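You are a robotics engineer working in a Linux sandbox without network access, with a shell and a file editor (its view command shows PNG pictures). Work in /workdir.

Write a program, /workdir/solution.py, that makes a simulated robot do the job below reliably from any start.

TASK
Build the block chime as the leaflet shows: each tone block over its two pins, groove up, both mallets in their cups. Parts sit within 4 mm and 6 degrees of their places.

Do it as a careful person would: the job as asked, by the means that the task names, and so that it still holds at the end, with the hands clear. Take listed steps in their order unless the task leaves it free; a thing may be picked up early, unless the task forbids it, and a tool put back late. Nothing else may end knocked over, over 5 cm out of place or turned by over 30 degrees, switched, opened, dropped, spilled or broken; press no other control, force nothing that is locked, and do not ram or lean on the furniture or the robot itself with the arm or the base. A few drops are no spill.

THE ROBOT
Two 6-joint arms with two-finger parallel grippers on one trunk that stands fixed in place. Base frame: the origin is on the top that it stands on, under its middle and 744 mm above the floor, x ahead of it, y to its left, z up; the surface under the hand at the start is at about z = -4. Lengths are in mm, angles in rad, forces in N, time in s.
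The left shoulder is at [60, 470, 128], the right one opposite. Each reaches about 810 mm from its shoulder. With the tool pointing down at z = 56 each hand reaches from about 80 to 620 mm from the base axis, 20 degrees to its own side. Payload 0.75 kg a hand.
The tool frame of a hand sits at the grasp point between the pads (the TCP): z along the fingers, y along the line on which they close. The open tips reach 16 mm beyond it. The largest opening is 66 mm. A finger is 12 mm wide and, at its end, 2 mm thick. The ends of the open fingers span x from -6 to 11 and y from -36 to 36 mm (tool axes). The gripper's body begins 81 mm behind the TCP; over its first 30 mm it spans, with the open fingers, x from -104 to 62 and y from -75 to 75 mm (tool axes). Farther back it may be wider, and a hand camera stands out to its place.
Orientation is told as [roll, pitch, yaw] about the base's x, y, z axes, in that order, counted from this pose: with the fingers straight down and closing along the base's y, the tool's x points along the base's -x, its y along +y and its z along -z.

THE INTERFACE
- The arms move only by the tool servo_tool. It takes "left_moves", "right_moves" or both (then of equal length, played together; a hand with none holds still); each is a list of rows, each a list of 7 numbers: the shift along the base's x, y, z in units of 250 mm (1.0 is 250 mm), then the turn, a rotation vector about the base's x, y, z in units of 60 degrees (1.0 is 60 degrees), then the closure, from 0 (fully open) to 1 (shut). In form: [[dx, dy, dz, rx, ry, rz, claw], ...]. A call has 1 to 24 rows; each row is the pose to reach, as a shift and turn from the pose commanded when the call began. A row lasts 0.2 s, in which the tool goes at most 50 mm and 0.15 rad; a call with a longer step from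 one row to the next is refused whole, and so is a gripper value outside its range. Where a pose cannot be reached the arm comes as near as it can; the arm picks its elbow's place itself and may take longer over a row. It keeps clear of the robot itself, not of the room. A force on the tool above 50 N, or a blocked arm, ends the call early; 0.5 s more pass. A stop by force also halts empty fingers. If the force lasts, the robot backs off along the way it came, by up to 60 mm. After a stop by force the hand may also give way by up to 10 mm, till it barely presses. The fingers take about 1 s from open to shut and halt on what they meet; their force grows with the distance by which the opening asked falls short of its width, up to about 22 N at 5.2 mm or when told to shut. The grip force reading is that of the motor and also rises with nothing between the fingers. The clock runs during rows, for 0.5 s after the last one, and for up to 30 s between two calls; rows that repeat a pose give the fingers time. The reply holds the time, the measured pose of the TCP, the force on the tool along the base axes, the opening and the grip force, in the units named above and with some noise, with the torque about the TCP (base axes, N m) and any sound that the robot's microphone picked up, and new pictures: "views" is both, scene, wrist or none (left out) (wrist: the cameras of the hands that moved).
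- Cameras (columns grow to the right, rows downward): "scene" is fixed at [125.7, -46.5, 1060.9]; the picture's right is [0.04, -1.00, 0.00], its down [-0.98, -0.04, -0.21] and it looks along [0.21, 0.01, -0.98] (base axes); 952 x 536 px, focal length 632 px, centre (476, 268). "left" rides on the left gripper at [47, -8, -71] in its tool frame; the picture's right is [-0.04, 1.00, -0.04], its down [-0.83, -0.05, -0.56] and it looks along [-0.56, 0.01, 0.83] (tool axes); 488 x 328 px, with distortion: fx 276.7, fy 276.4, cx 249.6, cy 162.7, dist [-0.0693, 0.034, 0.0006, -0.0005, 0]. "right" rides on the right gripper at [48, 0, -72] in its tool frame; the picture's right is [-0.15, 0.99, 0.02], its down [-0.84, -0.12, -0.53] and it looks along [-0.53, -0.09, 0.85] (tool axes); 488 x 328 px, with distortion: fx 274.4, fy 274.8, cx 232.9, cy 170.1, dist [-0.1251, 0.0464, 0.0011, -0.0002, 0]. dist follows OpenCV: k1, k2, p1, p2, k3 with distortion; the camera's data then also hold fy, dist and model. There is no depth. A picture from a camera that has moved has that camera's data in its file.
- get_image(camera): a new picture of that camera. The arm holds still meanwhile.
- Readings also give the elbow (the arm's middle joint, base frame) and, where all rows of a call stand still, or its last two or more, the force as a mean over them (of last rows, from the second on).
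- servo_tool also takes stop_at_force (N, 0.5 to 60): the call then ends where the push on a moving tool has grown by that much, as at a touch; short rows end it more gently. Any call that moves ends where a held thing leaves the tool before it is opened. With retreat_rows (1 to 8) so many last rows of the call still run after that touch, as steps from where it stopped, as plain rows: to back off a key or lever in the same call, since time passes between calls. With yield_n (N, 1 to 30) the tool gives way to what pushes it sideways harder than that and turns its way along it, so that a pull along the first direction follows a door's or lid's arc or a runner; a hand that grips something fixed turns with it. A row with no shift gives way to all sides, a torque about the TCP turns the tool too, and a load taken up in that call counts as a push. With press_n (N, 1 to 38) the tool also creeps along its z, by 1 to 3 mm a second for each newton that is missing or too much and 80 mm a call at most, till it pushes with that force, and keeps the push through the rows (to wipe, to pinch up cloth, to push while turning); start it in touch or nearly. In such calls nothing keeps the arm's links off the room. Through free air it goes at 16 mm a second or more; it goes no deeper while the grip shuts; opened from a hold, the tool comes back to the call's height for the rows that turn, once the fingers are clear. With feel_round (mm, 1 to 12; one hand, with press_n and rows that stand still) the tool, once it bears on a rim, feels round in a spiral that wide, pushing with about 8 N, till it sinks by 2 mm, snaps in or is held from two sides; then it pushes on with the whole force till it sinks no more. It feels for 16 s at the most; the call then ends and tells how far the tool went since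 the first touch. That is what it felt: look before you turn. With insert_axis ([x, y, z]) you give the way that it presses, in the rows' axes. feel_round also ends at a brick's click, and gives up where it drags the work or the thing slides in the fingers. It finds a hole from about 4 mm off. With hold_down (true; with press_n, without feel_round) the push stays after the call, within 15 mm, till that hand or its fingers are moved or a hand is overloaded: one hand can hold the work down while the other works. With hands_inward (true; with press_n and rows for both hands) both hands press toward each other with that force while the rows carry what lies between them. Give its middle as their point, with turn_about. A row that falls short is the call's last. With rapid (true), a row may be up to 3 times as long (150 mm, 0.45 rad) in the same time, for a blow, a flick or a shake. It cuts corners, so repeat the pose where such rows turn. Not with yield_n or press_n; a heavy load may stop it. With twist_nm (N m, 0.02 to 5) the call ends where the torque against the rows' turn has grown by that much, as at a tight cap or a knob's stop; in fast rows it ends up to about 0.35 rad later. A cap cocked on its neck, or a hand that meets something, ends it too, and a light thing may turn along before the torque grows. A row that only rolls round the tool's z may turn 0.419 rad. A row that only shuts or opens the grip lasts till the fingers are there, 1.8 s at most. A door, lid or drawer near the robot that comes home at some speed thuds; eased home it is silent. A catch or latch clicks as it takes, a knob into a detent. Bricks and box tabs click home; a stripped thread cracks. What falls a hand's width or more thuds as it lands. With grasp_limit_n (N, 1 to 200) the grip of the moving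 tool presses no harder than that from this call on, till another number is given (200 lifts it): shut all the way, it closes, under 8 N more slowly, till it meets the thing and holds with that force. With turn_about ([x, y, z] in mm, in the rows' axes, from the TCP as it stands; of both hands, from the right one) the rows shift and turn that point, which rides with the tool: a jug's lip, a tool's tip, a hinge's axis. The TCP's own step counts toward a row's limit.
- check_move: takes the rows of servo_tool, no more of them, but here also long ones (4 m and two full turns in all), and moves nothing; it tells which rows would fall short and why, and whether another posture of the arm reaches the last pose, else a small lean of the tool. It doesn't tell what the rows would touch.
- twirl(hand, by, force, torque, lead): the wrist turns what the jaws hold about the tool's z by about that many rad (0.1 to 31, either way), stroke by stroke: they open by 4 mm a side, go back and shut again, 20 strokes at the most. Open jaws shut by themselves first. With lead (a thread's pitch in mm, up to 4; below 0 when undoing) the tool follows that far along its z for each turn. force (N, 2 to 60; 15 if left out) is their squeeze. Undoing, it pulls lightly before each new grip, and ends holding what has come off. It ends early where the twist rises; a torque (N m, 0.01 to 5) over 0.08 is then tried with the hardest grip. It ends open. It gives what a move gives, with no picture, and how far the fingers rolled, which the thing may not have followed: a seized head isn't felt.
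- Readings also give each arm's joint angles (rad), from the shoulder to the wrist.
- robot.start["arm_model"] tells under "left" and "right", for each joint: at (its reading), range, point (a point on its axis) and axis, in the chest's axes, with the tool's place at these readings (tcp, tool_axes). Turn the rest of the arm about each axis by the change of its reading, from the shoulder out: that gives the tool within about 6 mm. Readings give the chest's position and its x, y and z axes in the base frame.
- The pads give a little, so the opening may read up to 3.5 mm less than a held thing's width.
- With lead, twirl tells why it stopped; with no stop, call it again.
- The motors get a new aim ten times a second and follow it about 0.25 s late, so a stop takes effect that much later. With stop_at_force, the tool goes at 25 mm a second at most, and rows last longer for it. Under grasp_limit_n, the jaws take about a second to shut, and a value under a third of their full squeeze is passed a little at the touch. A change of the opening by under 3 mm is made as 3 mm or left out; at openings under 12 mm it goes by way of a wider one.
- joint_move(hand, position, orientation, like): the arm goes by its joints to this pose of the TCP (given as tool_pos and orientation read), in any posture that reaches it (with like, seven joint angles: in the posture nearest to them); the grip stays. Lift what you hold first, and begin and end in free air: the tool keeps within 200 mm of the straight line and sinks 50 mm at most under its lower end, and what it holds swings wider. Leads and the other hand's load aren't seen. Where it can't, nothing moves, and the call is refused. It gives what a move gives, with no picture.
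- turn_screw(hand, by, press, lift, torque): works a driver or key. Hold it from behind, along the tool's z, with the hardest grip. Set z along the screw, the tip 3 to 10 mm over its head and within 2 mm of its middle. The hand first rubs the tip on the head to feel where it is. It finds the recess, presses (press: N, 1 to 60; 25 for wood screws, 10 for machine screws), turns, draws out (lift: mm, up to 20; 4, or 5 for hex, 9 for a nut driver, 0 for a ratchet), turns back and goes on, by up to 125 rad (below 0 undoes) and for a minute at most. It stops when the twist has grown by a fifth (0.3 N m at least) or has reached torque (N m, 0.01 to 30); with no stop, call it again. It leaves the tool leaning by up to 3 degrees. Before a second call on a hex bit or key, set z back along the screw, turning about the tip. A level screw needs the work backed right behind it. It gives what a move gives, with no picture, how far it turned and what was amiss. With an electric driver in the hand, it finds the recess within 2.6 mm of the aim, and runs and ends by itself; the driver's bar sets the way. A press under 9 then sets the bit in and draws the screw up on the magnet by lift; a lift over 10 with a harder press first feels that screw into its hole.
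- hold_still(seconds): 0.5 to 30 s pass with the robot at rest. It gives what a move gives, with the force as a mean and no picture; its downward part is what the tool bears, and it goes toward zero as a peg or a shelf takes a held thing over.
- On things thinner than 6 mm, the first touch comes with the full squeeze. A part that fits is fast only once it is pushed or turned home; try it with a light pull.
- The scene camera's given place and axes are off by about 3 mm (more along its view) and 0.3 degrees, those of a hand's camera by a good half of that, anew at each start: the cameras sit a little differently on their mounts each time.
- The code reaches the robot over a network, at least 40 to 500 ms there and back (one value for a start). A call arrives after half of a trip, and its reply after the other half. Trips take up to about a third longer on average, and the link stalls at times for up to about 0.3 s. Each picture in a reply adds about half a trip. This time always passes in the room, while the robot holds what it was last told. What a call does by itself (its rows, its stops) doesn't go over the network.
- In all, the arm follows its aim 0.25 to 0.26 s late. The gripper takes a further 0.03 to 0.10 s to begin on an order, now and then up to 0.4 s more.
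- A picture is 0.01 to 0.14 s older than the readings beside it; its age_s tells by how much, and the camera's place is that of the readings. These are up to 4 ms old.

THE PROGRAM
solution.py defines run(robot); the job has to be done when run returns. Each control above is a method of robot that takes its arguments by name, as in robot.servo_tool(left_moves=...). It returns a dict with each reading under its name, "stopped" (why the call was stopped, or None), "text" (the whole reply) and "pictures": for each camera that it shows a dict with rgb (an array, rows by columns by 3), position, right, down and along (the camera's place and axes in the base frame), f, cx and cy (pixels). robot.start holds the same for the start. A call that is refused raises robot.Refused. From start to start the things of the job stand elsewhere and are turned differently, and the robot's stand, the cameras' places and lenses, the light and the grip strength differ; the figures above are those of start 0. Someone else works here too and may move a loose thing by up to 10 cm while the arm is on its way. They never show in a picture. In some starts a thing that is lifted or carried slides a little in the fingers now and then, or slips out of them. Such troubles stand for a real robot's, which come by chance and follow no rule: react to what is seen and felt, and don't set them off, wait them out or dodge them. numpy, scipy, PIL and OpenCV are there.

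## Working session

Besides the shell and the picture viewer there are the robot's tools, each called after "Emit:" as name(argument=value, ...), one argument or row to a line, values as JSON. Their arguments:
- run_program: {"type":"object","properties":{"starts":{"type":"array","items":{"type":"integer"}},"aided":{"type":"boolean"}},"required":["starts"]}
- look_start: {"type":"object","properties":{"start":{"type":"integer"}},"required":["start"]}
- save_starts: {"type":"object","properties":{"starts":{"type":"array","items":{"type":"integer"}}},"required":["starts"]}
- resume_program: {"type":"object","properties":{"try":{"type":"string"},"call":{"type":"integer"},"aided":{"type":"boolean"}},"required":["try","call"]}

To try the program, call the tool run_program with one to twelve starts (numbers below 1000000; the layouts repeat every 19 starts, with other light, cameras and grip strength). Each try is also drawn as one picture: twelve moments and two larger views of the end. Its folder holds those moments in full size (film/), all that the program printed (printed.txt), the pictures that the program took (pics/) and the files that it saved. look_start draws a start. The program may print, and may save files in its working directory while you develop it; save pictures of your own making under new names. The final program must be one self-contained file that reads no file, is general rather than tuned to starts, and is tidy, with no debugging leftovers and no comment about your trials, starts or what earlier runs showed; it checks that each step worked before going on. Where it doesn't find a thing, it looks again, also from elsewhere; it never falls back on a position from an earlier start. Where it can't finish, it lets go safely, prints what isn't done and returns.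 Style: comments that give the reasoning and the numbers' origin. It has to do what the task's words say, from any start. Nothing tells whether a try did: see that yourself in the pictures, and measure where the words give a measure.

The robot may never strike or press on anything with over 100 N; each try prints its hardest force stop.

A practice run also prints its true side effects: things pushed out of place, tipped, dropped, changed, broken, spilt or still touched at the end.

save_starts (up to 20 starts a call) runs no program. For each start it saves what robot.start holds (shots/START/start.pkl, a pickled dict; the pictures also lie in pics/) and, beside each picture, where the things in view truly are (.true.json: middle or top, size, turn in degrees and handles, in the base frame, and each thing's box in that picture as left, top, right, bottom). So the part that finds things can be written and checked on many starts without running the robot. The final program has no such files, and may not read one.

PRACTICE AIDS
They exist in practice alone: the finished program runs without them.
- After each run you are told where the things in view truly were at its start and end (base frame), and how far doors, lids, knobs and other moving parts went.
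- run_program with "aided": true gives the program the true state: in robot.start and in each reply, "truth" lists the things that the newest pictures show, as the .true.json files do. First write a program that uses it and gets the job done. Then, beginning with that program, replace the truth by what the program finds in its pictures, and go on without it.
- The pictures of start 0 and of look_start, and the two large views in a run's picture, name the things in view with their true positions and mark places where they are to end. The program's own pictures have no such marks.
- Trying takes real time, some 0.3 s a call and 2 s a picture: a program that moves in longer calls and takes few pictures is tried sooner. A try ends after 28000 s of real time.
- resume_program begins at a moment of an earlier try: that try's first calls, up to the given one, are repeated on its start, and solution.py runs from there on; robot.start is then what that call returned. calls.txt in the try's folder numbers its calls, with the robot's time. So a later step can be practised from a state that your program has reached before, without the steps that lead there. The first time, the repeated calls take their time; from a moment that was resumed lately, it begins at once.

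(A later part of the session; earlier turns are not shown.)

Emit:
run_program(
  starts=[2],
)

```text
start 2: the program ran to its end; ended at 548 s after 388 calls; force stops 0; side effects: none; picture: runs/009_start2/film.png
truly, at the start (base frame, mm): chime base middle [400.0, -217.0, 15.0], turned -89.0 degrees; pinned rail middle [184.0, -137.0, 15.0], turned 90.0 degrees; pinned rail middle [80.0, -181.0, 15.0], turned 82.0 degrees; red grooved tone block middle [481.0, -403.0, 3.0], turned -2.0 degrees; orange grooved tone block middle [247.0, -109.0, 3.0], turned -73.0 degrees; yellow grooved tone block middle [427.0, -516.0, 3.0], turned -113.0 degrees; green grooved tone block middle [378.0, -3.0, 3.0], turned -7.0 degrees; blue grooved tone block middle [214.0, -321.0, 3.0], turned 47.0 degrees; purple grooved tone block middle [353.0, 78.0, 3.0], turned 0.0 degrees; mallet middle [253.0, -439.0, 64.0], turned -87.0 degrees; mallet middle [254.0, -501.0, 64.0], turned -87.0 degrees; press base middle [382.0, 461.0, 93.0], turned -87.0 degrees; leaflet middle [600.0, 472.0, 134.0], turned -87.0 degrees; press beam middle [267.0, 456.0, 6.0], turned -87.0 degrees; slim copper foil packet middle [406.0, 287.0, 4.0], turned 3.0 degrees; white collar middle [189.0, 422.0, 2.0], turned -87.0 degrees
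truly, at the end (base frame, mm): chime base middle [400.0, -217.0, 15.0], turned -89.0 degrees; pinned rail middle [348.0, -203.0, 30.0], turned 98.0 degrees; pinned rail middle [452.0, -202.0, 30.0], turned 84.0 degrees; red grooved tone block middle [398.0, -108.0, 38.0], turned 1.0 degrees; orange grooved tone block middle [399.0, -146.0, 38.0], turned -179.0 degrees; yellow grooved tone block middle [400.0, -183.0, 38.0], turned -179.0 degrees; green grooved tone block middle [400.0, -221.0, 38.0], turned 1.0 degrees; blue grooved tone block middle [400.0, -260.0, 38.0], turned 1.0 degrees; purple grooved tone block middle [400.0, -298.0, 38.0], turned 1.0 degrees; mallet middle [248.0, -439.0, 64.0], turned -102.0 degrees; mallet middle [259.0, -505.0, 64.0], turned -43.0 degrees; short divider middle [298.0, -749.0, 15.0], turned -87.0 degrees; short divider middle [263.0, -751.0, 15.0], turned -87.0 degrees; short divider middle [333.0, -748.0, 15.0], turned -87.0 degrees; long divider middle [368.0, -746.0, 15.0], turned -87.0 degrees; press base middle [382.0, 461.0, 93.0], turned -87.0 degrees
[388] END calls 388 pics 115 real s 401.57 cpu 46.30
```

```bash
cd /workdir && ls && wc -l src/* && grep -n -i -E "mallet|SETBACK|MISSED" runs/009_start2/log.txt | head -80
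```

```text
build.py
dev.py
ed.py
final.py
geo.py
kin.py
lib0.py
mont.py
o1.txt
o2.txt
old
pics
plot.py
replay.py
runs
shots
solution.py
src
start0
t1.py
t_find.py
t_plan.py
v
viz.py
  278 src/a_parts.py
  433 src/b_see.py
  200 src/c_arm.py
  498 src/d_job.py
   56 src/z_dbg.py
 1465 total
16:[3]    cand first mallet 0.76 (250.4,-498.7,122.4 y0.0 t0.0) s 0.936 14/25
17:[3]    cand first mallet 0.55 (252.3,-436.1,122.4 y0.0 t0.0) s 0.936 19/26
18:[3]    cand first mallet 0.49 (622.3,344.5,122.4 y0.0 t0.0) s 0.936 4/26!
19:[3]    cand first mallet 0.47 (331.9,-307.9,122.4 y0.0 t0.0) s 0.936 11/21
20:[3]    cand first mallet 0.47 (383.4,-307.4,122.4 y0.0 t0.0) s 0.936 12/20
21:[3]    cand second mallet 0.76 (250.5,-498.5,122.4 y0.0 t0.0) s 0.935 16/25
22:[3]    cand second mallet 0.49 (623.1,344.0,122.5 y0.0 t0.0) s 0.935 4/26!
23:[3]    cand second mallet 0.47 (383.2,-306.9,122.4 y0.0 t0.0) s 0.935 12/21
24:[3]    cand second mallet 0.47 (331.8,-307.8,122.4 y0.0 t0.0) s 0.935 10/20
374:[324] PICK second mallet right (251.1,-501.1,122.8 y0.0 t0.0) cost 0.03 grasp (1.0,0.0,4.0 y0.0 t0.0) open 34.76
414:[334] SETBACK the second mallet is not seen in the fingers
415:[336] PICK first mallet right (252.7,-437.5,123.5 y-0.0 t0.0) cost 0.17 grasp (0.5,0.9,4.0 y60.0 t0.0) open 34.76
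460:[351] SETBACK the first mallet is not seen in the fingers
463:[356]    cand first mallet 0.73 (245.0,-494.0,123.4 y-0.0 t0.0) s 0.944 9/21!
464:[356]    cand first mallet 0.48 (627.3,344.8,123.5 y0.0 t0.0) s 0.944 2/26!
465:[356]    cand first mallet 0.45 (625.0,277.5,123.3 y0.0 t0.0) s 0.944 0/25!
466:[356]    cand first mallet 0.45 (383.5,-308.2,123.4 y0.0 t0.0) s 0.944 11/21
467:[356]    cand first mallet 0.44 (331.5,-309.3,123.5 y0.0 t0.0) s 0.944 10/20
468:[356]    cand second mallet 0.73 (244.4,-493.9,123.4 y-0.0 t0.0) s 0.944 14/25
469:[356]    cand second mallet 0.48 (627.3,344.8,123.5 y0.0 t0.0) s 0.944 2/26!
470:[356]    cand second mallet 0.45 (625.0,277.5,123.3 y0.0 t0.0) s 0.944 0/25!
471:[356]    cand second mallet 0.45 (383.5,-308.2,123.4 y0.0 t0.0) s 0.944 11/21
472:[356]    cand second mallet 0.44 (331.5,-309.3,123.5 y0.0 t0.0) s 0.944 10/20
475:[358]    cand first mallet 0.43 (359.0,-350.6,123.5 y-0.0 t0.0) s 0.944 10/20
476:[358]    cand first mallet 0.42 (493.0,-187.8,123.4 y0.0 t0.0) s 0.944 2/15!
477:[358]    cand first mallet 0.40 (467.4,-240.1,124.5 y-0.0 t0.0) s 0.944 5/25!
478:[358]    cand first mallet 0.40 (442.8,-178.4,124.3 y-0.0 t0.0) s 0.944 8/25!
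479:[358]    cand first mallet 0.40 (319.2,-352.2,123.3 y0.0 t0.0) s 0.944 4/24!
480:[358]    cand second mallet 0.43 (359.0,-350.6,123.5 y-0.0 t0.0) s 0.944 10/20
481:[358]    cand second mallet 0.42 (493.0,-187.8,123.4 y0.0 t0.0) s 0.944 2/15!
482:[358]    cand second mallet 0.40 (467.4,-240.1,124.5 y-0.0 t0.0) s 0.944 5/25!
483:[358]    cand second mallet 0.40 (442.8,-178.4,124.3 y-0.0 t0.0) s 0.944 8/25!
484:[358]    cand second mallet 0.40 (319.2,-352.2,123.3 y0.0 t0.0) s 0.944 4/24!
487:[360]    cand first mallet 0.51 (456.9,-73.3,123.3 y0.0 t0.0) s 0.944 2/16!
488:[360]    cand first mallet 0.44 (504.5,-183.7,123.2 y-0.0 t0.0) s 0.944 4/16!
489:[360]    cand first mallet 0.43 (359.1,-351.4,123.6 y-0.0 t0.0) s 0.944 9/20
490:[360]    cand first mallet 0.42 (443.6,-177.5,124.0 y-0.0 t0.0) s 0.944 8/25!
491:[360]    cand first mallet 0.42 (469.5,-240.2,124.4 y0.0 t0.0) s 0.944 8/25!
492:[360]    cand second mallet 0.51 (456.9,-73.3,123.3 y0.0 t0.0) s 0.944 2/16!
493:[360]    cand second mallet 0.44 (504.5,-183.7,123.2 y-0.0 t0.0) s 0.944 4/16!
494:[360]    cand second mallet 0.43 (359.1,-351.4,123.6 y-0.0 t0.0) s 0.944 9/20
495:[360]    cand second mallet 0.42 (443.6,-177.5,124.0 y-0.0 t0.0) s 0.944 8/25!
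496:[360]    cand second mallet 0.42 (469.5,-240.2,124.4 y0.0 t0.0) s 0.944 8/25!
499:[362]    cand first mallet 0.54 (365.0,-291.9,123.5 y0.0 t0.0) s 0.944 2/9!
500:[362]    cand first mallet 0.44 (461.3,-37.9,123.2 y-0.0 t0.0) s 0.944 2/25!
501:[362]    cand first mallet 0.44 (327.5,73.0,124.3 y0.0 t0.0) s 0.944 9/26!
502:[362]    cand first mallet 0.43 (340.0,118.8,123.3 y0.0 t0.0) s 0.944 0/17!
503:[362]    cand first mallet 0.42 (417.0,44.7,123.2 y0.0 t0.0) s 0.944 1/13!
504:[362]    cand second mallet 0.54 (365.0,-291.9,123.5 y0.0 t0.0) s 0.944 2/9!
505:[362]    cand second mallet 0.44 (461.3,-37.9,123.2 y-0.0 t0.0) s 0.944 2/25!
506:[362]    cand second mallet 0.44 (327.5,73.0,124.3 y0.0 t0.0) s 0.944 9/26!
507:[362]    cand second mallet 0.43 (340.0,118.8,123.3 y0.0 t0.0) s 0.944 0/17!
508:[362]    cand second mallet 0.42 (417.0,44.7,123.2 y0.0 t0.0) s 0.944 1/13!
511:[364]    cand first mallet 0.47 (501.6,-122.7,123.3 y0.0 t0.0) s 0.944 5/26!
512:[364]    cand first mallet 0.47 (508.8,3.8,123.3 y0.0 t0.0) s 0.944 0/19!
513:[364]    cand first mallet 0.45 (509.6,-28.1,123.5 y-0.0 t0.0) s 0.944 4/25!
514:[364]    cand first mallet 0.45 (668.8,-141.2,123.3 y0.0 t0.0) s 0.944 0/22!
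515:[364]    cand first mallet 0.44 (535.4,-153.3,123.3 y-0.0 t0.0) s 0.944 11/25!
516:[364]    cand second mallet 0.47 (501.6,-122.7,123.3 y0.0 t0.0) s 0.944 5/26!
517:[364]    cand second mallet 0.47 (508.8,3.8,123.3 y0.0 t0.0) s 0.944 0/19!
518:[364]    cand second mallet 0.45 (509.6,-28.1,123.5 y-0.0 t0.0) s 0.944 4/25!
519:[364]    cand second mallet 0.45 (668.8,-141.2,123.3 y0.0 t0.0) s 0.944 0/22!
520:[364]    cand second mallet 0.44 (535.4,-153.3,123.3 y-0.0 t0.0) s 0.944 11/25!
523:[366]    cand first mallet 0.61 (266.9,72.0,123.9 y0.0 t0.0) s 0.944 3/14!
524:[366]    cand first mallet 0.48 (261.8,-263.3,123.5 y0.0 t0.0) s 0.944 1/14!
525:[366]    cand first mallet 0.47 (253.5,-197.3,123.6 y0.0 t0.0) s 0.944 3/16!
526:[366]    cand first mallet 0.45 (172.7,112.9,123.5 y0.0 t0.0) s 0.944 3/13!
527:[366]    cand first mallet 0.41 (270.0,26.9,124.7 y0.0 t0.0) s 0.944 10/25!
528:[366]    cand second mallet 0.61 (266.9,72.0,123.9 y0.0 t0.0) s 0.944 3/14!
529:[366]    cand second mallet 0.48 (261.8,-263.3,123.5 y0.0 t0.0) s 0.944 1/14!
530:[366]    cand second mallet 0.47 (253.5,-197.3,123.6 y0.0 t0.0) s 0.944 3/16!
531:[366]    cand second mallet 0.45 (172.7,112.9,123.5 y0.0 t0.0) s 0.944 3/13!
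532:[366]    cand second mallet 0.41 (270.0,26.9,124.7 y0.0 t0.0) s 0.944 10/25!
535:[368]    cand first mallet 0.43 (360.1,-342.1,123.4 y-0.0 t0.0) s 0.944 3/22!
536:[368]    cand first mallet 0.41 (469.2,-239.1,124.4 y0.0 t0.0) s 0.944 9/26!
537:[368]    cand first mallet 0.40 (443.7,-177.0,124.0 y0.0 t0.0) s 0.944 8/25!
538:[368]    cand first mallet 0.39 (489.1,-186.4,123.3 y-0.0 t0.0) s 0.944 1/14!
539:[368]    cand first mallet 0.39 (440.2,-99.7,124.3 y-0.0 t0.0) s 0.944 4/18!
540:[368]    cand second mallet 0.43 (360.1,-342.1,123.4 y-0.0 t0.0) s 0.944 3/22!
541:[368]    cand second mallet 0.41 (469.2,-239.1,124.4 y0.0 t0.0) s 0.944 9/26!
```

```bash
cd /workdir && cat src/a_parts.py src/b_see.py
```

```text
"""Build the block chime: two rails on the base's dowels, six tone blocks over the rails'
pins from the longest to the shortest, then the two mallets into their cups.

A hole catches its pin only within about 2 mm, while the arms' readings are several
millimetres and degrees off.  So every picture is matched, edge by edge, against a model of
the kit, and one Kalman filter learns from these matches both where the parts are and how
wrong the arms and cameras are.  Each step is checked in a picture before the next begins.

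Lengths are in mm, angles in rad, poses are 4 x 4 matrices.  The working frame is the
robot's base frame, raised or lowered so that the table top is z = 0.
"""
import itertools
from collections import namedtuple

import cv2
import numpy as np
from numpy.linalg import inv, norm

DEG = np.pi / 180
DOWN = np.diag([-1.0, 1.0, -1.0, 1.0])      # the tool at roll = pitch = yaw = 0


class Setback(Exception):
    """A step did not work out; the hand backs off and the step is begun again."""


# ------------------------------------------------------------------------------ poses

def shift(x=0.0, y=0.0, z=0.0):
    pose = np.eye(4)
    pose[:3, 3] = x, y, z
    return pose


def turn(x=0.0, y=0.0, z=0.0):
    """The pose turned by a rotation vector."""
    pose = np.eye(4)
    pose[:3, :3] = cv2.Rodrigues(np.array([x, y, z], float))[0]
    return pose


def apply(pose, points):
    return np.asarray(points, float) @ pose[:3, :3].T + pose[:3, 3]


def offset(goal, start):
    """Shift and rotation vector, in the outer frame's axes, that lead from start to goal."""
    spin = cv2.Rodrigues(goal[:3, :3] @ start[:3, :3].T)[0].ravel()
    return np.r_[goal[:3, 3] - start[:3, 3], spin]


def nudge(pose, step):
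    """The inverse of offset: the pose shifted, and turned about its own origin."""
    result = turn(*step[3:]) @ pose
    result[:3, 3] = pose[:3, 3] + step[:3]
    return result


def tilt_to(direction):
    """The shortest rotation vector that brings the z axis along a direction."""
    x, y, z = direction
    flat = np.hypot(x, y) + 1e-9
    return np.array([-y, x + 1e-9, 0.0]) * np.arctan2(flat, z) / flat


def bearing(vector):
    return np.arctan2(vector[1], vector[0])


def spanning(a, b):
    """The level pose midway between two points, its x axis from a to b."""
    return shift(*(a + b) / 2) @ turn(z=bearing(b - a))


# ---------------------------------------------------------------------------- the kit

# The kit's proportions, measured in close-up pictures, for a base 300 mm long.  The one
# factor by which a particular kit is larger or smaller is estimated from its pictures.
BOARD = [(-149.65, -91.55), (149.65, -61.8), (149.65, 61.8), (-149.65, 91.55)]
BOARD_TOP = 15.0
DOWELS = [[(-95.0, 65.0 * side), (65.0, 45.0 * side)] for side in (-1, 1)]
DOWEL_TOP = 29.0
CUPS = [(131.0, -30.0), (131.0, 30.0)]
CUP_RADIUS, CUP_TOP, CUP_FLOOR = 11.0, 43.6, 18.0
PINS = [((i - 2.5) * 40.31, 0.0) for i in range(6)]
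RAIL_TOP, FELT_TOP, PIN_TOP = 19.0, 21.1, 42.8
BALL_RADIUS, STICK_RADIUS, STICK_LENGTH = 11.0, 3.5, 125.7      # length from the ball's middle

# Rough colours.  Only their ratios across an edge are used, so light and cast matter little.
(TABLE, WOOD, WOOD_SIDE, WALNUT, WALNUT_SIDE, FELT, PIN, HOLE, DOWEL, BRASS, BRASS_SIDE,
 BORE, GROOVE, BALL, STICK) = range(15)
PALETTE = np.array([
    (100, 135, 145), (215, 180, 120), (130, 110, 70), (120, 78, 48), (40, 26, 18),
    (45, 90, 55), (140, 100, 20), (60, 45, 28), (165, 140, 85), (160, 125, 30), (85, 50, 8),
    (20, 12, 6), (85, 65, 45), (160, 30, 40), (140, 115, 70)], float)


class Shape:
    """Sample points on a thing's edges, and the convex solids it is made of, as seen from
    one eye point.  All in the thing's own frame; `up` is the room's vertical there."""

    def __init__(self, eye, up):
        self.eye, self.up = eye, up
        self.edges = []         # rows of point and tangent
        self.solids = []        # bounding planes, and the material of each

    def line(self, a, b, count, trim=0.0):
        a, b = np.array(a, float), np.array(b, float)
        tangent = (b - a) / norm(b - a)
        points = np.linspace(a + trim * tangent, b - trim * tangent, count + 2)[1:-1]
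        self.edges.append(np.c_[points, np.tile(tangent, (count, 1))])

    def arc(self, frame, radius, count, middle=0.0, span=2 * np.pi):
        angle = middle + ((np.arange(count) + 0.5) / count - 0.5) * span
        cos, sin, zero = np.cos(angle), np.sin(angle), np.zeros(count)
        self.edges.append(np.c_[apply(frame, radius * np.c_[cos, sin, zero]),
                                np.c_[-sin, cos, zero] @ frame[:3, :3].T])

    def flanks(self, centre, radius, low, high, count):
        """The two lines along which an upright cylinder's side turns out of sight."""
        towards = self.eye[:2] - centre
        spread = np.arccos(radius / max(radius, norm(towards)))
        for angle in bearing(towards) + np.array([-spread, spread]):
            x, y = centre + radius * np.array([np.cos(angle), np.sin(angle)])
            self.line((x, y, low), (x, y, high), count)

    def prism(self, corners, low, high, lit, shaded, frame=np.eye(4)):
        corners = np.array(corners, float)
        sides = (np.roll(corners, -1, 0) - corners)[:, ::-1] * (1, -1)
        sides /= norm(sides, axis=1, keepdims=True)
        normals = np.vstack([(0, 0, 1), (0, 0, -1), np.c_[sides, np.zeros(len(sides))]])
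        normals = normals @ frame[:3, :3].T
        reach = np.r_[high, -low, (sides * corners).sum(1)] + normals @ frame[:3, 3]
        self.solids.append((normals, reach, np.where(normals @ self.up > 0.7, lit, shaded)))

    def cylinder(self, centre, radius, low, high, lit, shaded, frame=np.eye(4)):
        angle = np.arange(12) * np.pi / 6
        corners = centre + 1.015 * radius * np.c_[np.cos(angle), np.sin(angle)]
        self.prism(corners, low, high, lit, shaded, frame)

    def hole(self, centre, radius, height, material=HOLE):
        """A hole, taken as a dark patch on the face at that height."""
        self.cylinder(centre, radius, height - 0.02, height + 0.02, material, material)
        self.arc(shift(*centre, height), radius, 12)

    def bar(self, half, count):
        """A wooden bar.  Only its upper face gives edges: shadow blurs those at the foot."""
        middle = np.array([0, 0, half[2]])
        self.prism(rectangle(*half[:2]), 0, 2 * half[2], WOOD, WOOD_SIDE)
        face, across = (2, 1) if abs(self.up[2]) > abs(self.up[1]) else (1, 2)
        corners = np.tile(middle, (4, 1))
        corners[:, [0, across]] += rectangle(half[0], half[across])
        corners[:, face] += np.sign(self.up[face]) * half[face]
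        for i in range(4):
            self.line(corners[i - 1], corners[i], count if i % 2 else 5)

    def cast(self, rays):
        """For rays from the eye: the multiple of each at which it hits, and what it hits."""
        nearest, seen = np.full(len(rays), np.inf), np.full(len(rays), TABLE)
        for normals, reach, materials in self.solids:
            slope = normals @ rays.T + 1e-12
            cross = (reach - normals @ self.eye)[:, None] / slope
            entries = np.where(slope < 0, cross, -np.inf)
            enter, leave = entries.max(0), np.where(slope > 0, cross, np.inf).min(0)
            hit = (enter > 0) & (enter < leave) & (enter < nearest)
            nearest[hit], seen[hit] = enter[hit], materials[entries[:, hit].argmax(0)]
        return nearest, seen


def rectangle(a, b):
    return np.array([(-a, -b), (a, -b), (a, b), (-a, b)], float)


class Base:
    """Origin under the middle of the board, x towards the cups."""
    name = kind = "base"
    half = np.array([149.65, 91.55, BOARD_TOP / 2])
    # The room that a thing takes up is a list of boxes: middle and half sizes.
    boxes = ([((x, 0, 7.5), (25, 77.5 - x / 10, 7.5)) for x in range(-125, 126, 50)]
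             + [((*c, 22), (4, 4, 7)) for pair in DOWELS for c in pair]
             + [((*c, 29), (CUP_RADIUS, CUP_RADIUS, 15)) for c in CUPS])

    def draw(self, shape):
        shape.prism(BOARD, 0, BOARD_TOP, WALNUT, WALNUT_SIDE)
        for i, z in itertools.product(range(4), (0, BOARD_TOP)):    # the corners are rounded
            shape.line((*BOARD[i - 1], z), (*BOARD[i], z), 32 if i % 2 else 18, trim=12)
        for c in DOWELS[0] + DOWELS[1]:
            shape.cylinder(c, 3.85, BOARD_TOP, DOWEL_TOP - 4, DOWEL, DOWEL)
            shape.cylinder(c, 2.9, BOARD_TOP, DOWEL_TOP, DOWEL, DOWEL)
            shape.flanks(c, 3.85, BOARD_TOP, DOWEL_TOP - 4, 3)
            shape.arc(shift(*c, DOWEL_TOP), 2.9, 3, bearing(c - shape.eye[:2]), 1.7)
        for c in CUPS:
            shape.cylinder(c, CUP_RADIUS, BOARD_TOP, CUP_TOP, BRASS, BRASS_SIDE)
            shape.arc(shift(*c, CUP_TOP), CUP_RADIUS, 16)
            shape.hole(c, 4.45, CUP_TOP, BORE)


class Rail:
    """Origin under its middle, x along it."""
    kind = "rail"
    half = np.array([117.8, 10.0, RAIL_TOP / 2])
    feet = np.array([(-80.6, 0, 0), (80.6, 0, 0)])      # the points that must meet their mates
    depth = DOWEL_TOP - BOARD_TOP                       # how far it sinks from there
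    boxes = [((0, 0, RAIL_TOP / 2), half)] + [((*c, 31), (2.5, 2.5, 12)) for c in PINS]

    def __init__(self, name):
        self.name = name

    def draw(self, shape):
        shape.bar(self.half, 36)
        for foot, z in itertools.product(self.feet, (0, RAIL_TOP)):
            shape.hole(foot[:2], 4.8, z)
        for c in PINS:
            away = bearing(c - shape.eye[:2])
            shape.cylinder(c, 7.85, RAIL_TOP, FELT_TOP, FELT, FELT)
            shape.arc(shift(*c, RAIL_TOP), 7.85, 7, away + np.pi, np.pi)
            shape.arc(shift(*c, FELT_TOP), 7.85, 7, away, np.pi)
            shape.cylinder(c, 2.42, RAIL_TOP, PIN_TOP - 1.5, PIN, PIN)
            if norm(shape.eye) < 400:       # from further off a pin is under 3 px wide
                shape.flanks(c, 2.42, FELT_TOP, PIN_TOP - 2, 4)


class Block:
    """Origin under its middle, x along it.  Each is 10 mm shorter than the one before."""
    depth = PIN_TOP - FELT_TOP

    def __init__(self, index, name, colour):
        self.index, self.colour = index, colour
        self.name = self.kind = name + " block"
        self.half = np.array([82.4 - 5 * index, 13.0, 8.9])
        self.feet = np.array([(-1, 0, 0), (1, 0, 0)]) * (67.5 - 5 * index)
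        self.boxes = [((0, 0, self.half[2]), self.half)]

    def draw(self, shape):
        top = 2 * self.half[2]
        shape.bar(self.half, 24)
        for foot, z in itertools.product(self.feet, (0, top)):
            shape.hole(foot[:2], 3.65, z)
        groove = rectangle(57.85 - 5 * self.index, 6.3)
        shape.prism(groove, top - 0.02, top + 0.02, GROOVE, GROOVE)
        for i in range(4):
            shape.line((*groove[i - 1], top), (*groove[i], top), 16 if i % 2 else 3)


class Mallet:
    """Origin in the middle of the ball, the stick along -z."""
    kind = "mallet"
    half = np.full(3, BALL_RADIUS)
    feet = np.array([(0, 0, -STICK_LENGTH)])
    depth = CUP_TOP - CUP_FLOOR
    boxes = [((0, 0, 0), half - 1), ((0, 0, -STICK_LENGTH / 2), (4, 4, STICK_LENGTH / 2))]

    def __init__(self, name):
        self.name = name

    def draw(self, shape):
        axis = np.zeros(2)
        nearer = BALL_RADIUS ** 2 / max(norm(shape.eye), 2 * BALL_RADIUS)
        outline = turn(*tilt_to(shape.eye)) @ shift(z=nearer)   # the ball: a disc facing the eye
        radius = np.sqrt(BALL_RADIUS ** 2 - nearer ** 2)
        shape.cylinder(axis, radius, -0.1, 0.1, BALL, BALL, outline)
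        shape.arc(outline, radius, 28)
        shape.cylinder(axis, STICK_RADIUS, -STICK_LENGTH, 1 - BALL_RADIUS, STICK, STICK)
        # The stick's edges are used when it lies, or hangs in the fingers: not in a socket.
        if shape.up[2] < 0.9 or norm(shape.eye) < 102:
            shape.flanks(axis, STICK_RADIUS, -STICK_LENGTH, -BALL_RADIUS, 20)
            shape.arc(shift(z=-STICK_LENGTH), STICK_RADIUS, 5, bearing(shape.eye), 1.8)


BASE = Base()
RAILS = [Rail("first rail"), Rail("second rail")]
BLOCKS = [Block(index, *entry) for index, entry in enumerate([
    ("red", (150, 40, 40)), ("orange", (180, 95, 30)), ("yellow", (170, 140, 30)),
    ("green", (60, 110, 50)), ("blue", (50, 70, 140)), ("purple", (100, 60, 130))])]
MALLETS = [Mallet("first mallet"), Mallet("second mallet")]
PARTS = [BASE] + RAILS + BLOCKS + MALLETS


# --------------------------------------------------------------------------- pictures

CELL = 2.5                                  # mm per cell of a top view
AREA = (-20, 720, -720, 420)                # x and y limits of what the two arms can work on


def finger(gap, side):
    """Cross-sections of a finger in the tool's frame: a wedge, 11 x 2 mm at its end."""
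    return np.array([[(x, side * (gap / 2 + y), z) for x in xs for y in ys] for z, xs, ys in [
        (16, (-4, 7), (0, 2)), (-20, (-19, 17), (2, 15)), (-45, (-27, 25), (4, 26)),
        (-62, (-30, 30), (4, 42))]])


class Picture:
    """One picture, its lens, and the place of its camera as the robot gives it."""

    def __init__(self, camera, data):
        self.camera = camera
        self.rgb = np.asarray(data["rgb"], np.float32)
        left, _, right = np.linalg.svd(np.array([data["right"], data["down"], data["along"]]).T)
        self.pose = shift(*data["position"])
        self.pose[:3, :3] = left @ right
        self.focal = np.array([data["f"], data.get("fy", data["f"])])
        self.centre = np.array([data["cx"], data["cy"]]) - 0.5      # pixel middles are whole
        self.distortion = data.get("dist", np.zeros(5))
        self.clear = np.zeros(self.rgb.shape[:2], np.uint8)         # where edges can be trusted
        self.clear[4:-4, 4:-4] = 1

    def project(self, points):
        """Pixels of points that are given in the camera's frame."""
        u, v = np.moveaxis(points[..., :2] / np.maximum(points[..., 2:], 1), -1, 0).clip(-9, 9)
        k1, k2, p1, p2, _ = self.distortion
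        r2 = np.minimum(u * u + v * v, 2)
        radial = 1 + k1 * r2 + k2 * r2 * r2
        return self.centre + self.focal * np.stack([
            u * radial + 2 * p1 * u * v + p2 * (r2 + 2 * u * u),
            v * radial + 2 * p2 * u * v + p1 * (r2 + 2 * v * v)], -1)

    def shows(self, pixels):
        column, row = np.moveaxis(pixels.round().astype(int), -1, 0)
        height, width = self.clear.shape
        return self.clear[row.clip(0, height - 1), column.clip(0, width - 1)] > 0

    def sample(self, pixels):
        return cv2.remap(self.rgb, pixels.astype(np.float32), None, cv2.INTER_LINEAR,
                         borderMode=cv2.BORDER_REPLICATE)

    def mask_fingers(self, mount, gap):
        for side in (-1, 1):
            sections = self.project(apply(inv(mount), finger(gap, side))).astype(np.int32)
            for pair in zip(sections, sections[1:]):
                hull = cv2.convexHull(np.vstack(pair))
                cv2.fillConvexPoly(self.clear, hull, 0)
< truncated lines 332-431 >
...nge(380, 480, 16), np.arange(-9, 10, 3) * DEG):
        sheet = turn(z=yaw) @ slant
        inner, outer = (picture.project(apply(inv(camera), feet[:, None] + apply(sheet, points)))
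                        for points in (border * width + inward, border * width - inward))
        step = np.log((picture.sample(inner).min(2) + 10) / (picture.sample(outer).min(2) + 10))
        scores = (step.clip(-0.1, 0.5) * (picture.shows(inner) & picture.shows(outer))).mean(1)
        found += [(scores[i], shift(*feet[i]) @ sheet, width) for i in np.flatnonzero(scores > 0.22)]
    boxes = []
    for score, sheet, width in sorted(found, key=lambda entry: -entry[0]):
        half = np.array([0.39 * width, width / 2 + 5, 40])
        pose = sheet @ shift(half[0], 0, -half[2])
        if all(abs(pose[1, 3] - other[1, 3]) > 480 for other, _ in boxes):
            boxes.append((pose, half))
            DBG.log('leaflet', round(score, 2), sheet[:2, 3], width)  #DBG
    return boxes


# ------------------------------------------------------------------------ the estimate

def spread(mm, degrees):
    """Standard deviations of a pose; each argument is one number or one for each axis."""
    return np.r_[np.ones(3) * mm, np.ones(3) * degrees * DEG]


class World:
    """A Kalman filter over the kit's scale, the table's height, the errors of the cameras
    and arms, and the poses of the parts."""

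    def __init__(self):
        self.value, self.rows, self.cov = {}, {}, np.zeros((0, 0))
        self.known = []         # the parts whose place is known
        self.arms = {}
        self.set("scale", np.ones(1), [0.05])
        self.set("stand", np.array([0.0, 0.0, 4.0]), [0.1, 0.1, 6])
        self.set("scene", np.eye(4), spread((4, 4, 10), 0.4))
        self.shake()

    @property
    def scale(self):
        return self.value["scale"][0]

    def set(self, key, value, sigma):
        """Begin a quantity afresh, unrelated to all others."""
        if key not in self.rows:
            self.rows[key] = len(self.cov) + np.arange(len(sigma))
            self.cov = np.pad(self.cov, (0, len(sigma)))
        rows = self.rows[key]
        self.value[key] = value
        self.cov[rows, :] = self.cov[:, rows] = 0
        self.loosen(key, sigma)

    def loosen(self, key, sigma):
        self.cov[self.rows[key], self.rows[key]] += np.square(sigma)

    def loosen_together(self, parts, mm, degrees):
        """These parts may have slid over the table as one piece."""
        motion = np.zeros((len(self.cov), 3))
        for part in parts:
            x, y = self.value[part][:2, 3] - self.value[parts[0]][:2, 3]
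            motion[self.rows[part][[0, 1, 5]]] = [(1, 0, -y), (0, 1, x), (0, 0, 1)]
        motion *= (mm, mm, degrees * DEG)
        self.cov += motion @ motion.T

    def shake(self):
        """Allow each picture a small error of its own: what the model of an arm leaves out."""
        self.set("shake", np.eye(4), spread(0.2, 0.05))

    def suppose(self, picture, part, pose, sigma, tool=None):
        """Enter a part at a pose that was worked out from this picture's camera, and so shares
        the camera's errors: those along the table, or all of them if a tool holds it.  Then
        `sigma` is along that tool's axes."""
        self.set(part, pose, sigma)
        rows, mixing, shared = self.rows[part], np.eye(len(self.cov)), self.camera_slopes(picture)
        shared[:3] += np.cross(shared[3:].T, pose[:3, 3] - self.camera(picture)[:3, 3]).T
        if tool is None:
            shared[2:5] = 0
        else:
            mixing[np.ix_(rows, rows)] = np.kron(np.eye(2), tool[:3, :3])
        mixing[rows] += shared
        self.cov = mixing @ self.cov @ mixing.T
        if part not in self.known:
            self.known.append(part)

    def forget(self, part):
        if part in self.known:
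            self.known.remove(part)

    def stepped(self, step, keys):
        """The values after a step in the filter's coordinates."""
        value = dict(self.value)
        for key in keys:
            old, change = value[key], step[self.rows[key]]
            value[key] = nudge(old, change) if old.ndim == 2 else old + change
        return value

    def camera(self, picture, value=None):
        """Where the picture was really taken from."""
        value = value or self.value
        if picture.camera == "scene":
            return shift(*value["stand"]) @ picture.pose @ value["scene"] @ value["shake"]
        return self.arms[picture.camera].camera(picture.pose, value) @ value["shake"]

    def camera_slopes(self, picture):
        """How the camera's pose changes with each of the filter's coordinates."""
        keys = ["scene"] if picture.camera == "scene" else self.arms[picture.camera].keys
        here, slopes = self.camera(picture), np.zeros((6, len(self.cov)))
        for key in keys + ["stand", "shake"]:
            for row in self.rows[key]:
                value = self.stepped(1e-3 * (np.arange(len(self.cov)) == row), [key])
                slopes[:, row] = offset(self.camera(picture, value), here) / 1e-3
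        return slopes

    def expected_edges(self, picture, value, parts):
        """The edge points of these parts that the picture should show: the index of the part,
        the point in its frame, whether its edge runs across the part, whether that edge is
        a bold one, its pixel, the edge's normal there and the step in colour across it."""
        scale, from_world = value["scale"][0], inv(self.camera(picture, value))
        drawn, found = [], []
        for part in self.known:
            pose = from_world @ value[part]
            shape = Shape(inv(pose)[:3, 3] / scale, value[part][2, :3])
            part.draw(shape)
            edges = np.vstack(shape.edges)
            points = apply(pose, edges[:, :3] * scale)
            pixels = picture.project(points)
            shown = picture.shows(pixels)
            if shown.any():
                drawn.append((shape, pose, pixels.min(0) - 40, pixels.max(0) + 40))
            if part in parts:
                ahead = picture.project(points + 0.1 * edges[:, 3:] @ pose[:3, :3].T) - pixels
                found.append(np.c_[np.full(len(edges), parts.index(part)), edges[:, :4], points,
                                   pixels, ahead[:, 1], -ahead[:, 0]][shown])
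        owner, local, along, points, pixels, normals = np.split(np.vstack(found), [1, 4, 5, 8, 10], 1)
        normals = normals / (norm(normals, axis=1, keepdims=True) + 1e-12)

        # One ray at the edge tells whether it is hidden, two on each side what colours meet.
        aside = np.c_[normals / picture.focal, np.zeros(len(points))] * points[:, 2:]
        rays = points + np.array([0, -2, -0.7, 0.7, 2])[:, None, None] * aside
        nearest, seen = np.full(rays.shape[:2], np.inf), np.full(rays.shape[:2], TABLE)
        for shape, pose, low, high in drawn:
            near = ((pixels > low) & (pixels < high)).all(1)
            depth, material = shape.cast(rays[:, near].reshape(-1, 3) @ pose[:3, :3] / scale)
            closer = depth.reshape(5, -1) < nearest[:, near]
            seen[:, near] = np.where(closer, material.reshape(5, -1), seen[:, near])
            nearest[:, near] = np.minimum(depth.reshape(5, -1), nearest[:, near])
        keep = (((1 - nearest[0]) * norm(points, axis=1) < 1)
                & (seen[1] == seen[2]) & (seen[2] != seen[3]) & (seen[3] == seen[4]))
        contrast = np.log((PALETTE[seen[3]] + 10) / (PALETTE[seen[2]] + 10))
        bold = ~np.isin(seen[2:4], (DOWEL, PIN, STICK)).any(0)
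        return [column[keep] for column in (owner[:, 0].astype(int), local, abs(along[:, 0]) < 0.7,
                                            bold, pixels, normals, contrast)]

    def edge_slopes(self, picture, value, camera_slopes, parts, owner, local, normals):
        """The edge points' pixels, and how far along its normal each moves with each of the
        filter's coordinates."""
        camera, scale = self.camera(picture, value), value["scale"][0]
        poses = np.array([value[part] for part in parts])[owner]
        arms = np.einsum("nij,nj->ni", poses[:, :3, :3], local * scale)
        sight = arms + poses[:, :3, 3] - camera[:3, 3]
        points = sight @ camera[:3, :3]
        across = normals * picture.focal / points[:, 2:]
        gradient = np.c_[across, -(across * points[:, :2]).sum(1) / points[:, 2]] @ camera[:3, :3].T
        slopes = -np.c_[gradient, np.cross(sight, gradient)] @ camera_slopes
        columns = np.array([self.rows[part] for part in parts])[owner]
        np.put_along_axis(slopes, columns, np.c_[gradient, np.cross(arms, gradient)], 1)
        slopes[:, self.rows["scale"][0]] = (gradient * arms).sum(1) / scale
        return picture.project(points), slopes

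    def match(self, picture, parts, step=None):
        """Fit the estimate to the edges of these parts, without taking the result over.

        Edges are first sought as far off as the uncertainty allows, then ever closer.
        Gives the step to the new values, their covariance and a Sighting for each part."""
        step = np.zeros(len(self.cov)) if step is None else step
        prior, camera_slopes = inv(self.cov), self.camera_slopes(picture)
        value = self.stepped(step, self.rows)
        for narrowing in 0.6 ** np.arange(7):
            owner, local, across, bold, pixels, normals, contrast = self.expected_edges(
                picture, value, parts)
            if not len(owner):
                return 0 * step, self.cov, {part: Sighting(owner, owner) for part in parts}
            geometry = camera_slopes, parts, owner, local, normals
            slopes = self.edge_slopes(picture, value, *geometry)[1]
            doubt = np.sqrt((slopes @ self.cov * slopes).sum(1))
            radius = np.maximum(2.5, narrowing * np.minimum(2.5 * doubt + 2, 30))
            shifts = picture.find_edges(pixels, normals, contrast, radius)
            found = ~np.isnan(shifts)
            edges = pixels + np.nan_to_num(shifts)[:, None] * normals
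            for tightening in (2, 3, 4, 5):
                pixels, slopes = self.edge_slopes(picture, value, *geometry)
                miss = ((edges - pixels) * normals).sum(1)
                width = radius / tightening
                # An edge is found to 0.1 px, but neighbours share their errors: count 0.7 px.
                weighted = slopes.T * (found / (1 + (miss / width) ** 2) ** 2 / (2 * width ** 2))
                information = prior + weighted @ slopes
                step = np.linalg.solve(information, weighted @ (miss + slopes @ step))
                value = self.stepped(step, self.rows)
            if radius.max() <= 2.5 and narrowing < 1:
                break
        agrees, cov = found & (abs(miss) < 0.8), inv(information)
        DBG.edges = pixels, edges, found, agrees, owner, local, miss, normals  #DBG
        half = across * np.sign(local[:, 0]) * (abs(local[:, 0]) > BALL_RADIUS)
        return step, (cov + cov.T) / 2, {
            part: Sighting(agrees[bold & (owner == i)], half[bold & (owner == i)])
            for i, part in enumerate(parts)}

    def observe(self, picture, parts):
        """Learn from the parts that the picture shows where they are expected; gives a
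        Sighting for each."""
        if not parts:
            return {}
        result = self.match(picture, parts)
        if picture.camera != "scene":
            # A wrist not yet measured may point further off than edges are sought.
            rows = self.rows[picture.camera, "joints"][3:5]
            if self.cov[rows, rows].max() > (1.5 * DEG) ** 2:
                for guess in itertools.product((-4 * DEG, 4 * DEG), repeat=2):
                    step = np.zeros(len(self.cov))
                    step[rows] = guess
                    result = max(result, self.match(picture, parts, step),
                                 key=lambda fit: sum(s.hits for s in fit[2].values()))
        step, cov, sightings = result
        fitting = [part for part in parts if sightings[part].fits]
        if any(sighting.confirmed for sighting in sightings.values()):
            if any(sighting.count and not sighting.fits for sighting in sightings.values()):
                step, cov, again = self.match(picture, fitting, step)
                sightings.update(again)
            self.value, self.cov = self.stepped(step, self.rows), cov
        return sightings

    def search(self, picture, part, lies):
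        """Seek a part all over the picture; `lies` lists the ways it may lie, each as a pose
        over the origin, the height of its upper face and that pose's uncertainty."""
        self.forget(part)
        taken = [self.value[other] for other in self.known if type(other) is type(part)]
        best = None
        for lie, face_height, sigma in lies:
            for pose in likely_places(picture, self.camera(picture), part, lie, face_height,
                                      self.scale, 5):
                if any(norm(pose[:3, 3] - other[:3, 3]) < 15 for other in taken):
                    continue
                self.suppose(picture, part, pose, sigma)
                step, cov, sightings = self.match(picture, [part])
                value, sighting = self.stepped(step, self.rows), sightings[part]
                DBG.cand(part, pose, value, sighting)  #DBG
                whole = sighting.confirmed and (len(sighting.shares) == 2 or part in MALLETS)
                if (whole and sighting.worst > (best[0] if best else 0.6)
                        and all(norm(value[part][:3, 3] - other[:3, 3]) > 15 for other in taken)):
                    best = sighting.worst, value, cov
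                if best and best[0] > 0.8:
                    break
        if best:
            _, self.value, self.cov = best
        else:
            self.forget(part)
        return best is not None


class Sighting:
    """How well a picture bears out the bold edges expected of one part.  A bar slid along
    itself, or one of another length, still fits at its long sides, so the edges that run
    across it are also judged on their own, for each `half` (-1 or 1) of it."""

    def __init__(self, agrees, half):
        self.count, self.hits = len(agrees), int(agrees.sum())
        self.share = self.hits / max(self.count, 1)
        self.shares = [agrees[half == side].mean() for side in (-1, 1) if (half == side).sum() >= 5]
        self.worst = min([self.share] + self.shares)
        self.fits = self.worst >= 0.45
        self.confirmed = self.fits and self.hits >= 15
        self.refuted = self.worst < 0.35 and self.count >= 20


def usual_lie(part, scale):
    """How a part waits to be used: flat on the table, a mallet upright in its holder."""
    if isinstance(part, Mallet):
        height = (STICK_LENGTH + 5) * scale
        return shift(z=height), height, spread((4, 4, 1.5), (2, 2, 1))
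    return np.eye(4), 2 * part.half[2] * scale, spread((4, 4, 0.3), (0.1, 0.1, 3))
```

```bash
cd /workdir && sed -n 50,160p src/b_see.py
```

```text
            sections = self.project(apply(inv(mount), finger(gap, side))).astype(np.int32)
            for pair in zip(sections, sections[1:]):
                hull = cv2.convexHull(np.vstack(pair))
                cv2.fillConvexPoly(self.clear, hull, 0)
                cv2.polylines(self.clear, [hull], True, 0, 9)

    def find_edges(self, pixels, normals, contrast, radius):
        """How many pixels along its normal each expected edge really lies (nan: not found).
        `contrast` is the expected step in log colour, `radius` how far to search."""
        steps = np.arange(-np.ceil(radius.max()) - 3.5, np.ceil(radius.max()) + 3.6, 0.5)
        lines = pixels[:, None] + steps[:, None] * normals[:, None]
        tangents = normals[:, None, ::-1] * (-1, 1)
        profile = np.mean([self.sample(lines + aside * tangents) for aside in (-0.8, 0, 0.8)], 0)
        steps = steps[4:-4]

        # Hue counts for more than brightness, so that shadows make poor matches.
        weights = contrast - 0.75 * contrast.mean(1, keepdims=True)
        weights /= (weights * contrast).sum(1, keepdims=True)
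        logs = np.log(profile + 10)
        match = ((logs[:, 8:] - logs[:, :-8]) * weights[:, None]).sum(2)

        # The cameras' tone curve drags blurred edges to their dark side; this power undoes it.
        light = 255 * (profile / 255) ** 1.5
        slope = norm(light[:, 6:-2] + light[:, 5:-3] - light[:, 3:-5] - light[:, 2:-6], axis=2) / 2
        peak = (slope >= np.roll(slope, 1, 1)) & (slope > np.roll(slope, -1, 1)) & (slope > 4)
        distance = abs(steps) / radius[:, None]
        usable = peak & (match > 0.18) & (distance <= 1) & self.shows(lines[:, 4:-4])
        best = (usable * np.minimum(match, 0.8) * (1 - distance / 2)).argmax(1)
        best = best.clip(2, len(steps) - 3)
        before, at, after = (slope[np.arange(len(best)), best + k] for k in (-2, 0, 2))
        fraction = (before - after) / np.minimum(2 * (before - 2 * at + after), -1e-6)
        return np.where(usable.any(1), steps[best] + fraction.clip(-0.5, 0.5), np.nan)

    def top_view(self, camera, height):
        """The level plane at that height, as log colours; columns along x, rows along y.
        Also which cells are in sight, and the place of the first cell."""
        x, y = np.meshgrid(np.arange(*AREA[:2], CELL), np.arange(*AREA[2:], CELL))
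        pixels = self.project(apply(inv(camera), np.dstack([x, y, np.full_like(x, height)])))
        shown = self.shows(pixels)
        left, top, width, depth = cv2.boundingRect(shown.astype(np.uint8))
        crop = np.s_[top:top + max(depth, 1), left:left + max(width, 1)]
        corner = np.array([x[top, left], y[top, left]])
        return np.log(self.sample(pixels[crop]) + 20), shown[crop], corner


def likely_places(picture, camera, part, lie, face_height, scale, count):
    """The poses at which the picture looks most like the part, lying as in the pose `lie`
    but anywhere on the table, by normalised correlation with a drawing of it from above."""
    view, shown, corner = picture.top_view(camera, face_height)
    if not shown.any():
        return []
    view -= np.median(view[shown], axis=0)
    view[~shown] = 0

    # The drawing has a rim of table round it and is made three times too fine, then shrunk.
    extent = np.max([abs(lie[:3, :3]) @ (np.abs(c) + h) for c, h in part.boxes], 0) * scale + 8
    columns, rows = 2 * np.ceil(extent[:2] / CELL).astype(int) + 1
    x, y = np.meshgrid(*[(np.arange(3 * n) - (3 * n - 1) / 2) * CELL / 3 for n in (columns, rows)])
    shape = Shape(apply(inv(lie), (0, 0, 5000)) / scale, lie[2, :3])
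    part.draw(shape)
    ground = apply(inv(lie), np.c_[x.ravel(), y.ravel(), np.full(x.size, face_height)]) / scale
    palette = PALETTE.astype(np.float32)
    palette[GROOVE] = getattr(part, "colour", 0)
    drawing = palette[shape.cast(ground - shape.eye)[1]].reshape(*x.shape, 3)
    drawing = np.log(cv2.resize(drawing, (columns, rows), interpolation=cv2.INTER_AREA) + 20)

    size = int(max(norm(shown.shape), columns, rows)) + 2
    middle = (np.array(shown.shape[::-1]) - 1) / 2
    speckle = np.random.default_rng(0).normal(0, 0.04, (size, size, 3)).astype(np.float32)
    symmetric = abs(drawing - drawing[::-1, ::-1]).mean() < 0.01
    peaks = []
    for degrees in [0] if columns == rows else range(0, 180 if symmetric else 360, 5):
        warp = cv2.getRotationMatrix2D(tuple(middle), degrees, 1)
        warp[:, 2] += size / 2 - middle
        # The speckle keeps faint patterns on plain ground from scoring high.
        scores = cv2.matchTemplate(cv2.warpAffine(view, warp, (size, size)) + speckle, drawing,
                                   cv2.TM_CCOEFF_NORMED)
        for _ in range(count):
            _, score, _, at = cv2.minMaxLoc(scores)
            cv2.circle(scores, at, 10, -1, -1)
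            cell = cv2.invertAffineTransform(warp) @ (at[0] + columns // 2, at[1] + rows // 2, 1)
            peaks.append((score, shift(*corner + cell * CELL) @ turn(z=degrees * DEG) @ lie))
    places = []
    for score, pose in sorted(peaks, key=lambda peak: -peak[0]):
        apart = [offset(pose, other) for other in places]
        if score > 0.3 and all(norm(d[:3]) > 25 or norm(d[3:]) > 0.5 for d in apart):
            places.append(pose)
            DBG.ncc[pose.tobytes()] = score  #DBG
        if len(places) == count:
            break
    return places


def find_leaflets(picture, camera):
    """Boxes round the leaflets that lean at the back of the tables: white sheets about
    420 x 325 mm at 55 degrees, found by the step in brightness along their borders."""
    slant = turn(y=-55 * DEG)
    along = np.linspace(0.05, 0.95, 10)
    border = np.array([(0, t - 0.5, 0) for t in along]
                      + [(0.55 * t, side / 2, 0) for side in (-1, 1) for t in along])
    inward = np.array([(9, 0, 0)] * 10 + [(0, 9, 0)] * 10 + [(0, -9, 0)] * 10)
    feet = np.array(list(itertools.product(range(440, 660, 8), range(-1100, 800, 8), [0])))
    found = []
    for width, yaw in itertools.product(range(380, 480, 16), np.arange(-9, 10, 3) * DEG):
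        sheet = turn(z=yaw) @ slant
        inner, outer = (picture.project(apply(inv(camera), feet[:, None] + apply(sheet, points)))
                        for points in (border * width + inward, border * width - inward))
        step = np.log((picture.sample(inner).min(2) + 10) / (picture.sample(outer).min(2) + 10))
        scores = (step.clip(-0.1, 0.5) * (picture.shows(inner) & picture.shows(outer))).mean(1)
        found += [(scores[i], shift(*feet[i]) @ sheet, width) for i in np.flatnonzero(scores > 0.22)]
    boxes = []
```

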